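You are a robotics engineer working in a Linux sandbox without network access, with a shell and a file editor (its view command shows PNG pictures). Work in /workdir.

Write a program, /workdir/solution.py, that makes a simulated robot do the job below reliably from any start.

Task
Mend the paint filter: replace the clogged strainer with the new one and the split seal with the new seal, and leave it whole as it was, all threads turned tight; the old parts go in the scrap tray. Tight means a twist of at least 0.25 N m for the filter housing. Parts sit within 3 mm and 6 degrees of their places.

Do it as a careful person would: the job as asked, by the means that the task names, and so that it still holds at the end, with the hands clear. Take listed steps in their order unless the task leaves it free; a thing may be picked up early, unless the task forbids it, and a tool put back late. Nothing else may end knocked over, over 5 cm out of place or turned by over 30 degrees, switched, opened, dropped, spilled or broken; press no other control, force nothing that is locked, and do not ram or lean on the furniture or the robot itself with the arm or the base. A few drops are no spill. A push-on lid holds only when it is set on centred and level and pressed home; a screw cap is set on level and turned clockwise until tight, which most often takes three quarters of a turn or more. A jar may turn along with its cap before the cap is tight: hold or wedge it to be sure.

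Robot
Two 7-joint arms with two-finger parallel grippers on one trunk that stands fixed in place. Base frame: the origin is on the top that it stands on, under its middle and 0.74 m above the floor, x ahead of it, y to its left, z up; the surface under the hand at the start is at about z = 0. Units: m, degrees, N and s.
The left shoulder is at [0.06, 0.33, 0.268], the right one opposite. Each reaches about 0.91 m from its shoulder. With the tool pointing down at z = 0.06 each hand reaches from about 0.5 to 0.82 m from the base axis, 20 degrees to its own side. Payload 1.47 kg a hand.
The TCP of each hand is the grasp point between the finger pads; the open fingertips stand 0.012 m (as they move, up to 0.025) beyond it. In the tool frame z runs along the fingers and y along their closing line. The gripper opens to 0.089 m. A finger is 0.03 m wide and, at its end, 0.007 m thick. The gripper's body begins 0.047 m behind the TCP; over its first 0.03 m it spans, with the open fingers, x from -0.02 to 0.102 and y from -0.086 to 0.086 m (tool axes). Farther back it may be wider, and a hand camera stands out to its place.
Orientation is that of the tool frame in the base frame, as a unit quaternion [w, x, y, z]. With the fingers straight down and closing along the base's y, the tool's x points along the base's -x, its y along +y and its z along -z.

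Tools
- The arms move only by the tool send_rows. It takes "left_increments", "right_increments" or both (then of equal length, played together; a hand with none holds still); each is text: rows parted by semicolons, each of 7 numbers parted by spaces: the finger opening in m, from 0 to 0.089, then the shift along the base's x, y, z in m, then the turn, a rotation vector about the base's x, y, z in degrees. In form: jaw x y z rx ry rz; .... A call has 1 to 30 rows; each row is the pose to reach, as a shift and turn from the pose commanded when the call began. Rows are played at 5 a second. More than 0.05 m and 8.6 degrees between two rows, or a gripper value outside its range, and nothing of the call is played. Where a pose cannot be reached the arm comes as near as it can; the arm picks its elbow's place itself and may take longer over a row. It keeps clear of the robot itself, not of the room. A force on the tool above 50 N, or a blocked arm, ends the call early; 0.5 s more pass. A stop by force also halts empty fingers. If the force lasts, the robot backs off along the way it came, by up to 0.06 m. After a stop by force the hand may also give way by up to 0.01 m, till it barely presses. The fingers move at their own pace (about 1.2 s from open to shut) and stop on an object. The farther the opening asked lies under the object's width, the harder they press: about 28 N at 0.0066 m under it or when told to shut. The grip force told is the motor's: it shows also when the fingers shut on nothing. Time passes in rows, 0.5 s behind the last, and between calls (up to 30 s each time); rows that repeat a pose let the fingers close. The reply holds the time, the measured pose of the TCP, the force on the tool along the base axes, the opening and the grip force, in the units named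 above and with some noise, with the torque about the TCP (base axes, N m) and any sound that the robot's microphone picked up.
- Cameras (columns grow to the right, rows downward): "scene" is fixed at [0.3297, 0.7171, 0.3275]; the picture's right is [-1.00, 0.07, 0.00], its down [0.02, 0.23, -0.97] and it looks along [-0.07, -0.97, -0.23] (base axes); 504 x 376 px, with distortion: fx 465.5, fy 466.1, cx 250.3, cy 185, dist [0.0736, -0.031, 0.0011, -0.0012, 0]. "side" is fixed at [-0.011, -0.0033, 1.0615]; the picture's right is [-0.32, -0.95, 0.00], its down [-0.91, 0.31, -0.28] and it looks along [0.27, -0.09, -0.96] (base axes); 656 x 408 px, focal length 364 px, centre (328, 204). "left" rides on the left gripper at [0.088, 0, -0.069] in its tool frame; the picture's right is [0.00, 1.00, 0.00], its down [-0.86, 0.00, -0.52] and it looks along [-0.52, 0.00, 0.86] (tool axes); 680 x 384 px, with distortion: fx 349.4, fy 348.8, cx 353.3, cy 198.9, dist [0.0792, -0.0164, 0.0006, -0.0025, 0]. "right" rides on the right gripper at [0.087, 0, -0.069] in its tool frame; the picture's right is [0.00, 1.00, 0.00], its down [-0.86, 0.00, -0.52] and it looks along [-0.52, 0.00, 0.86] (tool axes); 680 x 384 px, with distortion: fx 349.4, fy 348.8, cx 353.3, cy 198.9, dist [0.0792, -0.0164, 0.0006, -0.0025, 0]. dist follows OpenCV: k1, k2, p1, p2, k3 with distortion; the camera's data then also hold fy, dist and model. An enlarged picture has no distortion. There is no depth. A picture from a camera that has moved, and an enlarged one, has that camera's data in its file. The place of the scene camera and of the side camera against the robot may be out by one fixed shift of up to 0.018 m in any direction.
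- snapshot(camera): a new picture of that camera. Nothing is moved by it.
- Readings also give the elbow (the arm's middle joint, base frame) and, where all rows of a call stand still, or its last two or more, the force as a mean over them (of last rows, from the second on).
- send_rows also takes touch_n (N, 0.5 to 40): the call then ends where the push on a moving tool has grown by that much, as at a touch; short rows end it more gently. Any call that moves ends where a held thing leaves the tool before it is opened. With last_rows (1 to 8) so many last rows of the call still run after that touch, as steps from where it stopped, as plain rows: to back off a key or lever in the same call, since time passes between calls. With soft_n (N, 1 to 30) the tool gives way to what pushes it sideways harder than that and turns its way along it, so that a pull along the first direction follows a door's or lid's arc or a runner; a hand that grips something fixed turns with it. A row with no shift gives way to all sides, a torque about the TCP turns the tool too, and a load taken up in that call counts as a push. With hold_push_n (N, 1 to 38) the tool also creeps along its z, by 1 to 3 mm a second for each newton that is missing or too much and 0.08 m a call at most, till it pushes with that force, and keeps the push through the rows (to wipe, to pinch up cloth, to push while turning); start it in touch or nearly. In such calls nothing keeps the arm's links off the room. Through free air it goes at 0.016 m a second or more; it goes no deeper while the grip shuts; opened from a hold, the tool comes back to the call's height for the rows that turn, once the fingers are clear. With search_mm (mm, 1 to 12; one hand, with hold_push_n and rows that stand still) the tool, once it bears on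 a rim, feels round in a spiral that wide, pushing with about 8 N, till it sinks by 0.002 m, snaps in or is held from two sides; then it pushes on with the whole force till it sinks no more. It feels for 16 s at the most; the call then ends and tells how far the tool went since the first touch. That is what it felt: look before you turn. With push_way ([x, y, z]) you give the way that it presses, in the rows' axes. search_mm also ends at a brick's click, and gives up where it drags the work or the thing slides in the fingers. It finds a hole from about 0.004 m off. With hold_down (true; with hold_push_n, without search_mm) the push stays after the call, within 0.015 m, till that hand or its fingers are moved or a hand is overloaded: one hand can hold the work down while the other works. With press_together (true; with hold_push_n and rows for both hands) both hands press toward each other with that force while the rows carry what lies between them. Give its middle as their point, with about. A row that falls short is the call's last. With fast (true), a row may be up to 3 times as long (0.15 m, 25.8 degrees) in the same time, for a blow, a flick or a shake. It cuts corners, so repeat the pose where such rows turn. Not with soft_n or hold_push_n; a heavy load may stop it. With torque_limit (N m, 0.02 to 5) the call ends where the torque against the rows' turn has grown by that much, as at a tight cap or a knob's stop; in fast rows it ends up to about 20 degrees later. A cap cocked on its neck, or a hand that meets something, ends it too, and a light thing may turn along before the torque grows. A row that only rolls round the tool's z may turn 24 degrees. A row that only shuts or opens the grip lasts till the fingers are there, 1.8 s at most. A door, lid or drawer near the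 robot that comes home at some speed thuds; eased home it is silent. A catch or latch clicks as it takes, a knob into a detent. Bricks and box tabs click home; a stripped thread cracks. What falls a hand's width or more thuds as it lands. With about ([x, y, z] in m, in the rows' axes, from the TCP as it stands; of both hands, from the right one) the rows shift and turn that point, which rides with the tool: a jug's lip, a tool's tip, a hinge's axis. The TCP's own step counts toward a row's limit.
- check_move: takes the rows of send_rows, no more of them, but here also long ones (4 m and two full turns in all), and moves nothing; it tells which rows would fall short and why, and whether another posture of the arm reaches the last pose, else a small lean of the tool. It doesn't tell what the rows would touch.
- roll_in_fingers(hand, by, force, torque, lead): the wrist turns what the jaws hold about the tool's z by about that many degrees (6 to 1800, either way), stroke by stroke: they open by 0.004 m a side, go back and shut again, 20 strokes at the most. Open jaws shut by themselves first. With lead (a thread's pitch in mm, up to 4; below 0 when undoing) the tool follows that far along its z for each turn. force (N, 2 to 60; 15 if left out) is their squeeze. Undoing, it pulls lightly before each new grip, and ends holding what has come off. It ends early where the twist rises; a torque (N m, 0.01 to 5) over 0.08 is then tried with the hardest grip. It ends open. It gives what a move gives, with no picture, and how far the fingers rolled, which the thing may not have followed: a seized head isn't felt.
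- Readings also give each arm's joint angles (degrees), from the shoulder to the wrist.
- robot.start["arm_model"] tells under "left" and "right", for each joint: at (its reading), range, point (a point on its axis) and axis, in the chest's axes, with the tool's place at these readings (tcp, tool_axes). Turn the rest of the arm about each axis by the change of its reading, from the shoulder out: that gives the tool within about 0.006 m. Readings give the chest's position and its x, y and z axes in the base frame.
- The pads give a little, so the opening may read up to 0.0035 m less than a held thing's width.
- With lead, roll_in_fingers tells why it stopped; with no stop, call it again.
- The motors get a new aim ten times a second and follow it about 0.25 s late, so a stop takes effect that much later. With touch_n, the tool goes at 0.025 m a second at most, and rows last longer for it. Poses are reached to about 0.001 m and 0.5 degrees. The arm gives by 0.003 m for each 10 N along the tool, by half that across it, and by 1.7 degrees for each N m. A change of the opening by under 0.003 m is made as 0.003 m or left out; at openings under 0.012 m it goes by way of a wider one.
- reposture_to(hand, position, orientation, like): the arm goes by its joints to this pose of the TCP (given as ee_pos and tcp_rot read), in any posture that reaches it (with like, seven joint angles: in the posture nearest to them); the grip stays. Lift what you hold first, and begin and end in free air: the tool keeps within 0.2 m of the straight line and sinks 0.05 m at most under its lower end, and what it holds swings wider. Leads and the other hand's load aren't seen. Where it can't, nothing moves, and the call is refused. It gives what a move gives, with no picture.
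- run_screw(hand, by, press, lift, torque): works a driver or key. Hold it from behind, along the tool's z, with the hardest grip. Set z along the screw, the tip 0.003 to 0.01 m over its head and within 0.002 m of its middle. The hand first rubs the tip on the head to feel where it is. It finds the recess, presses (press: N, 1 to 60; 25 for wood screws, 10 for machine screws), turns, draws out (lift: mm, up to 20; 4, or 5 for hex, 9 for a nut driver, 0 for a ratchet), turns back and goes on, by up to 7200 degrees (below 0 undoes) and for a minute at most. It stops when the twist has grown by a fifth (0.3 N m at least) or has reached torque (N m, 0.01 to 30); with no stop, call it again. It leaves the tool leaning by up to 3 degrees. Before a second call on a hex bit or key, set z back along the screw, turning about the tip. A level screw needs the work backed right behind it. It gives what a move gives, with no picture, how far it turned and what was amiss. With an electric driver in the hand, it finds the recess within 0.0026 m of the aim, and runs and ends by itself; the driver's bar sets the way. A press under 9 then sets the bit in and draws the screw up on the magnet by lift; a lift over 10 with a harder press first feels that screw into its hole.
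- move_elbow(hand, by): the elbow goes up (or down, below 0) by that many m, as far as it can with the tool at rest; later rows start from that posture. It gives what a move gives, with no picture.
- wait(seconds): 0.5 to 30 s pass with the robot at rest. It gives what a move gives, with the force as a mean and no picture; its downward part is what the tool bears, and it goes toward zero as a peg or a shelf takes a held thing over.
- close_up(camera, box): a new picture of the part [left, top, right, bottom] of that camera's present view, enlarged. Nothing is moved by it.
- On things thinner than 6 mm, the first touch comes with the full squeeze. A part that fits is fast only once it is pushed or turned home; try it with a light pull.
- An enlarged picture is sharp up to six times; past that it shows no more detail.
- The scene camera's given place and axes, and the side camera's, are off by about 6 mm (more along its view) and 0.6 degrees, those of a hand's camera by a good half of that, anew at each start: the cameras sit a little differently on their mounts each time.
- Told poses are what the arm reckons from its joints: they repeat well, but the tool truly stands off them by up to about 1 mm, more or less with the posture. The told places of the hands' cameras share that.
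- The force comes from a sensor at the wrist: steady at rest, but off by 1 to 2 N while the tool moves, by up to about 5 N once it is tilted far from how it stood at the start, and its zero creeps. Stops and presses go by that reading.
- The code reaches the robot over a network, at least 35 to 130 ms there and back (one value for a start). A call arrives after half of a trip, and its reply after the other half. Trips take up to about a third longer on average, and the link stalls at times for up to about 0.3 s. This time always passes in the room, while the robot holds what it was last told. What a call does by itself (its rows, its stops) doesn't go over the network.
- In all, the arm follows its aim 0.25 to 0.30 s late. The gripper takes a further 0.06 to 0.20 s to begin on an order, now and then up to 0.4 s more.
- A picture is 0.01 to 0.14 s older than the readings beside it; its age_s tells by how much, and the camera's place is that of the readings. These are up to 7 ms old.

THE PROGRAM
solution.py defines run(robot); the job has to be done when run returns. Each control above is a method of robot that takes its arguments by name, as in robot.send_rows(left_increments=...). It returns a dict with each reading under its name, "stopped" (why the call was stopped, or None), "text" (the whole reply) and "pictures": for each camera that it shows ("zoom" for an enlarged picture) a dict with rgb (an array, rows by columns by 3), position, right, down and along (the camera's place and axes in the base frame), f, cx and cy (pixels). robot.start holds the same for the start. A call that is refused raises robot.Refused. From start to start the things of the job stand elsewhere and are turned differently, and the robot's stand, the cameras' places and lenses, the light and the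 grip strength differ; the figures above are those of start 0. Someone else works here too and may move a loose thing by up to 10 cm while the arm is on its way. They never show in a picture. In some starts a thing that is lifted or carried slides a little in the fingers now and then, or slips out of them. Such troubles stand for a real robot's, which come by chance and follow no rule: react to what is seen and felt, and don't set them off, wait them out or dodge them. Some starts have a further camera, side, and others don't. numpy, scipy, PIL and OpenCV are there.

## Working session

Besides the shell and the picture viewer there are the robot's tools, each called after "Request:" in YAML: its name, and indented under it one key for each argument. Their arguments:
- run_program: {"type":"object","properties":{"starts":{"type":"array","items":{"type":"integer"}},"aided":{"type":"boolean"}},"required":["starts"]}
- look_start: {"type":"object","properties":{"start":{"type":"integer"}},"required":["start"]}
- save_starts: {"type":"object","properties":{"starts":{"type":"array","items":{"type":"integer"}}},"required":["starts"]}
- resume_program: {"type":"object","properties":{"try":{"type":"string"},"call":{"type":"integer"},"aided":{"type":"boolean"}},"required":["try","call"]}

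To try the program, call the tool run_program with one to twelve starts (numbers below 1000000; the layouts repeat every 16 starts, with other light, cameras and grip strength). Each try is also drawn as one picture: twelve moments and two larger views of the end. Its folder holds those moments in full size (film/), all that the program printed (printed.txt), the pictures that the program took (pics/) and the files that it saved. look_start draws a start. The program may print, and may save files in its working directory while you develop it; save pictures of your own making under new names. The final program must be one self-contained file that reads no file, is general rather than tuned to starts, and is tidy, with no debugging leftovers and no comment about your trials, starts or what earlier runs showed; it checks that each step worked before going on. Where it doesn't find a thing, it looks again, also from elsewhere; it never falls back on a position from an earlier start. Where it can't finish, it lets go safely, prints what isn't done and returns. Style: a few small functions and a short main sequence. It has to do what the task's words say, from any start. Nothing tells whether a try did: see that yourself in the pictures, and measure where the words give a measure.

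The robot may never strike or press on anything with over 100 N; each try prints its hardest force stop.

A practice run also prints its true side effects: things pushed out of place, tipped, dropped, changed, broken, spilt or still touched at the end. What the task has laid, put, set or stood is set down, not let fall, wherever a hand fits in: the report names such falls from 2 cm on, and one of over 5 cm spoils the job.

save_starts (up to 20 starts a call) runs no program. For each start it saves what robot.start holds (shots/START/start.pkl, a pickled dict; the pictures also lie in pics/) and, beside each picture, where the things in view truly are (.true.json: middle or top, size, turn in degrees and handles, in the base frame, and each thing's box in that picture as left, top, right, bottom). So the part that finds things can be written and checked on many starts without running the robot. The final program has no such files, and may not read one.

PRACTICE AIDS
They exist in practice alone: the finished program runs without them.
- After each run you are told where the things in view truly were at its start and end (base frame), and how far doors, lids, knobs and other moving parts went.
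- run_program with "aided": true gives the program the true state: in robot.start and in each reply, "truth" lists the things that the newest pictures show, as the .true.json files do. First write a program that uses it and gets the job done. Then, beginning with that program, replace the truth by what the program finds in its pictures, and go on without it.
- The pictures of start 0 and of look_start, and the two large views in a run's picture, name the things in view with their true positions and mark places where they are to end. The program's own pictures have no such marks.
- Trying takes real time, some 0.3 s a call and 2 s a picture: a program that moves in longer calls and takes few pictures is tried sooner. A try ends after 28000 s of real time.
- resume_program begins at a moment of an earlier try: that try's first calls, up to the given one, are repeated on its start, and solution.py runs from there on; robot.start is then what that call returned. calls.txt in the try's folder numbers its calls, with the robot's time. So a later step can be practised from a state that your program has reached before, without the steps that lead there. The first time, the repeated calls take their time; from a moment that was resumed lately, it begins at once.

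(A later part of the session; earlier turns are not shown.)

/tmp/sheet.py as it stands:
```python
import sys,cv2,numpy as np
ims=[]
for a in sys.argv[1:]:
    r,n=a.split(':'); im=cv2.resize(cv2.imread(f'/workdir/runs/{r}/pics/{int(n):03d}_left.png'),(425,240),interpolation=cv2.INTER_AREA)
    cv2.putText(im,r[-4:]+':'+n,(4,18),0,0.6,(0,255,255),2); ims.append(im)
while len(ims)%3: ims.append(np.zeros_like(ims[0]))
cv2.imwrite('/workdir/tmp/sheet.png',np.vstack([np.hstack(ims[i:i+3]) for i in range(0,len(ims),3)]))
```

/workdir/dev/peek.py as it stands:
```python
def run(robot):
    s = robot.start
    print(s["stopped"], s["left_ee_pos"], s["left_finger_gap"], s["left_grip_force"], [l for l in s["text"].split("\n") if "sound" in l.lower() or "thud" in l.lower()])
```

```bash
cd /workdir; python3 /tmp/sheet.py 065_start1026:188 065_start1026:204 065_start1026:243 065_start1026:325 065_start1026:348 065_start1026:410; for a in "128 166" "278 296"; do set -- $a; awk -v a=$1 -v b=$2 '$1>=a&&$1<=b{printf "%s:%s+%.1f ",$1,substr($4,1,4),$2-p} {p=$2}' runs/065_start1026/calls.txt; echo; done
```

```text
128:send+3.5 129:repo+5.9 130:send+1.0 131:send+4.1 132:send+1.8 133:send+1.8 134:send+3.4 135:repo+5.5 136:repo+1.8 137:send+6.2 138:send+2.5 139:send+4.4 140:repo+2.9 141:repo+1.8 142:repo+2.2 143:send+7.0 144:send+2.6 145:send+1.8 146:send+2.4 147:send+1.8 148:send+2.2 149:send+2.7 150:repo+1.3 151:repo+2.5 152:wait+1.1 153:snap+0.0 154:repo+4.0 155:wait+1.1 156:snap+0.1 157:repo+3.2 158:wait+1.1 159:snap+0.0 160:send+2.2 161:send+2.0 162:repo+2.1 163:repo+2.2 164:wait+1.1 165:snap+0.1 166:repo+2.0 
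278:snap+0.1 279:repo+3.2 280:wait+1.1 281:snap+0.1 282:repo+3.2 283:wait+1.1 284:snap+0.0 285:repo+1.7 286:send+1.6 287:send+5.8 288:send+1.8 289:send+1.9 290:send+4.0 291:send+1.5 292:send+1.8 293:send+2.0 294:send+2.0 295:repo+1.5 296:wait+1.0 
```

View /workdir/tmp/sheet.png

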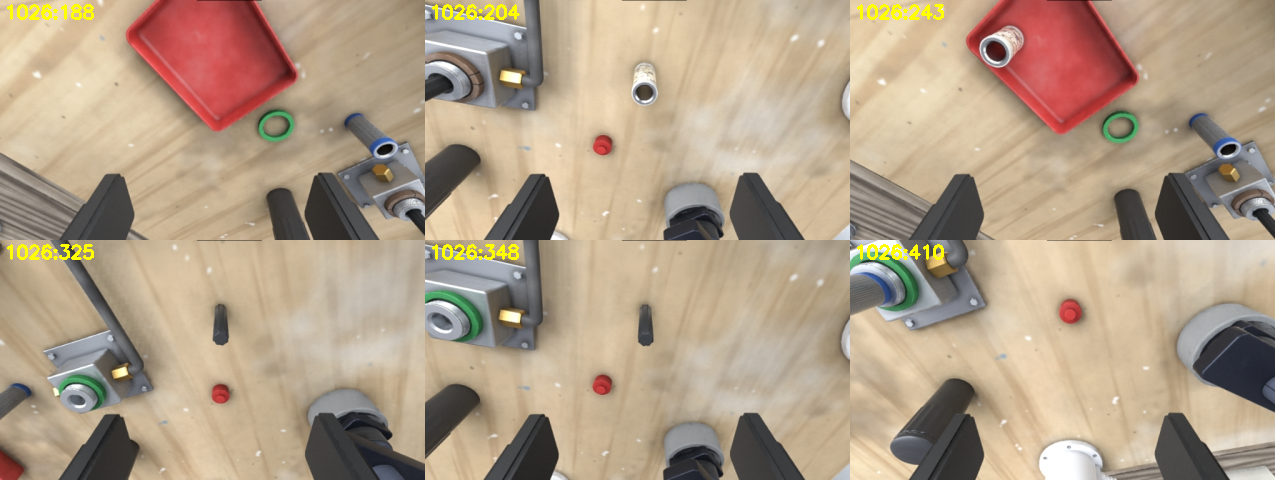

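```bash
cd /workdir; cp dev/peek.py solution.py
```

```text
(no output)
```

Request:
resume_program:
  try: "065_start1026"
  call: 138

```text
start 1026: the program ran to its end; ended at 259 s after 0 calls; force stops 0; side effects: pf old mesh is still touched; picture: runs/066_start1026/film.png
truly, at the start (base frame, m): new seal middle [0.456, 0.296, 0.005], turned 96.0 degrees; new strainer middle [0.476, 0.183, 0.035], turned -28.0 degrees; filter housing middle [0.375, 0.092, 0.117], turned -135.0 degrees; split seal middle [0.375, 0.092, 0.056], turned -135.0 degrees; scrap tray top [0.552, 0.396, 0.004], turned -135.0 degrees
truly, at the end (base frame, m): filter core middle [0.375, 0.092, 0.104], turned -135.0 degrees; new seal middle [0.456, 0.296, 0.005], turned 96.0 degrees; new strainer middle [0.476, 0.183, 0.035], turned -28.0 degrees; filter retainer middle [0.2, 0.05, 0.011], turned -162.0 degrees; filter housing middle [0.301, 0.249, 0.057], turned -17.0 degrees; clogged strainer middle [0.563, 0.453, 0.039], turned -92.0 degrees; split seal middle [0.375, 0.092, 0.056], turned -135.0 degrees; scrap tray top [0.552, 0.396, 0.004], turned -135.0 degrees; scrap tray middle [0.552, 0.396, 0.018], turned -135.0 degrees; leaflet middle [0.701, 0.087, 0.133], turned -127.0 degrees
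stopped in row 9 (left hand): the force on the tool changed by as much as was asked; the commanded pose now lies on the row's line, as far along as the tool got [0.562, 0.452, 0.091] 0.0256 25.5 []
```

Request:
resume_program:
  try: "065_start1026"
  call: 291

```text
start 1026: the program ran to its end; ended at 616 s after 0 calls; force stops 0; side effects: pf core is still touched; picture: runs/067_start1026/film.png
truly, at the start (base frame, m): new seal middle [0.456, 0.296, 0.005], turned 96.0 degrees; new strainer middle [0.476, 0.183, 0.035], turned -28.0 degrees; filter housing middle [0.375, 0.092, 0.117], turned -135.0 degrees; split seal middle [0.375, 0.092, 0.056], turned -135.0 degrees; scrap tray top [0.552, 0.396, 0.004], turned -135.0 degrees
truly, at the end (base frame, m): filter core middle [0.26, -0.07, 0.248], turned -159.0 degrees; new seal middle [0.375, 0.091, 0.056], turned -111.0 degrees; new strainer middle [0.476, 0.183, 0.035], turned -28.0 degrees; filter retainer middle [0.2, 0.05, 0.011], turned -162.0 degrees; filter housing middle [0.301, 0.249, 0.057], turned -17.0 degrees; clogged strainer middle [0.266, -0.017, 0.013], turned 174.0 degrees; split seal middle [0.528, 0.369, 0.009], turned -176.0 degrees; scrap tray top [0.552, 0.396, 0.004], turned -135.0 degrees
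None [0.2602, -0.0697, 0.2906] 0.016 25.5 []
```

```bash
cd /workdir; cp dev/final_v2.py solution.py; cmp solution.py runs/065_start1026/solution.py && echo restored; grep -cE "dbg|truth|open\(|pickle" solution.py; wc -l solution.py
```

```text
restored
0
1005 solution.py
```

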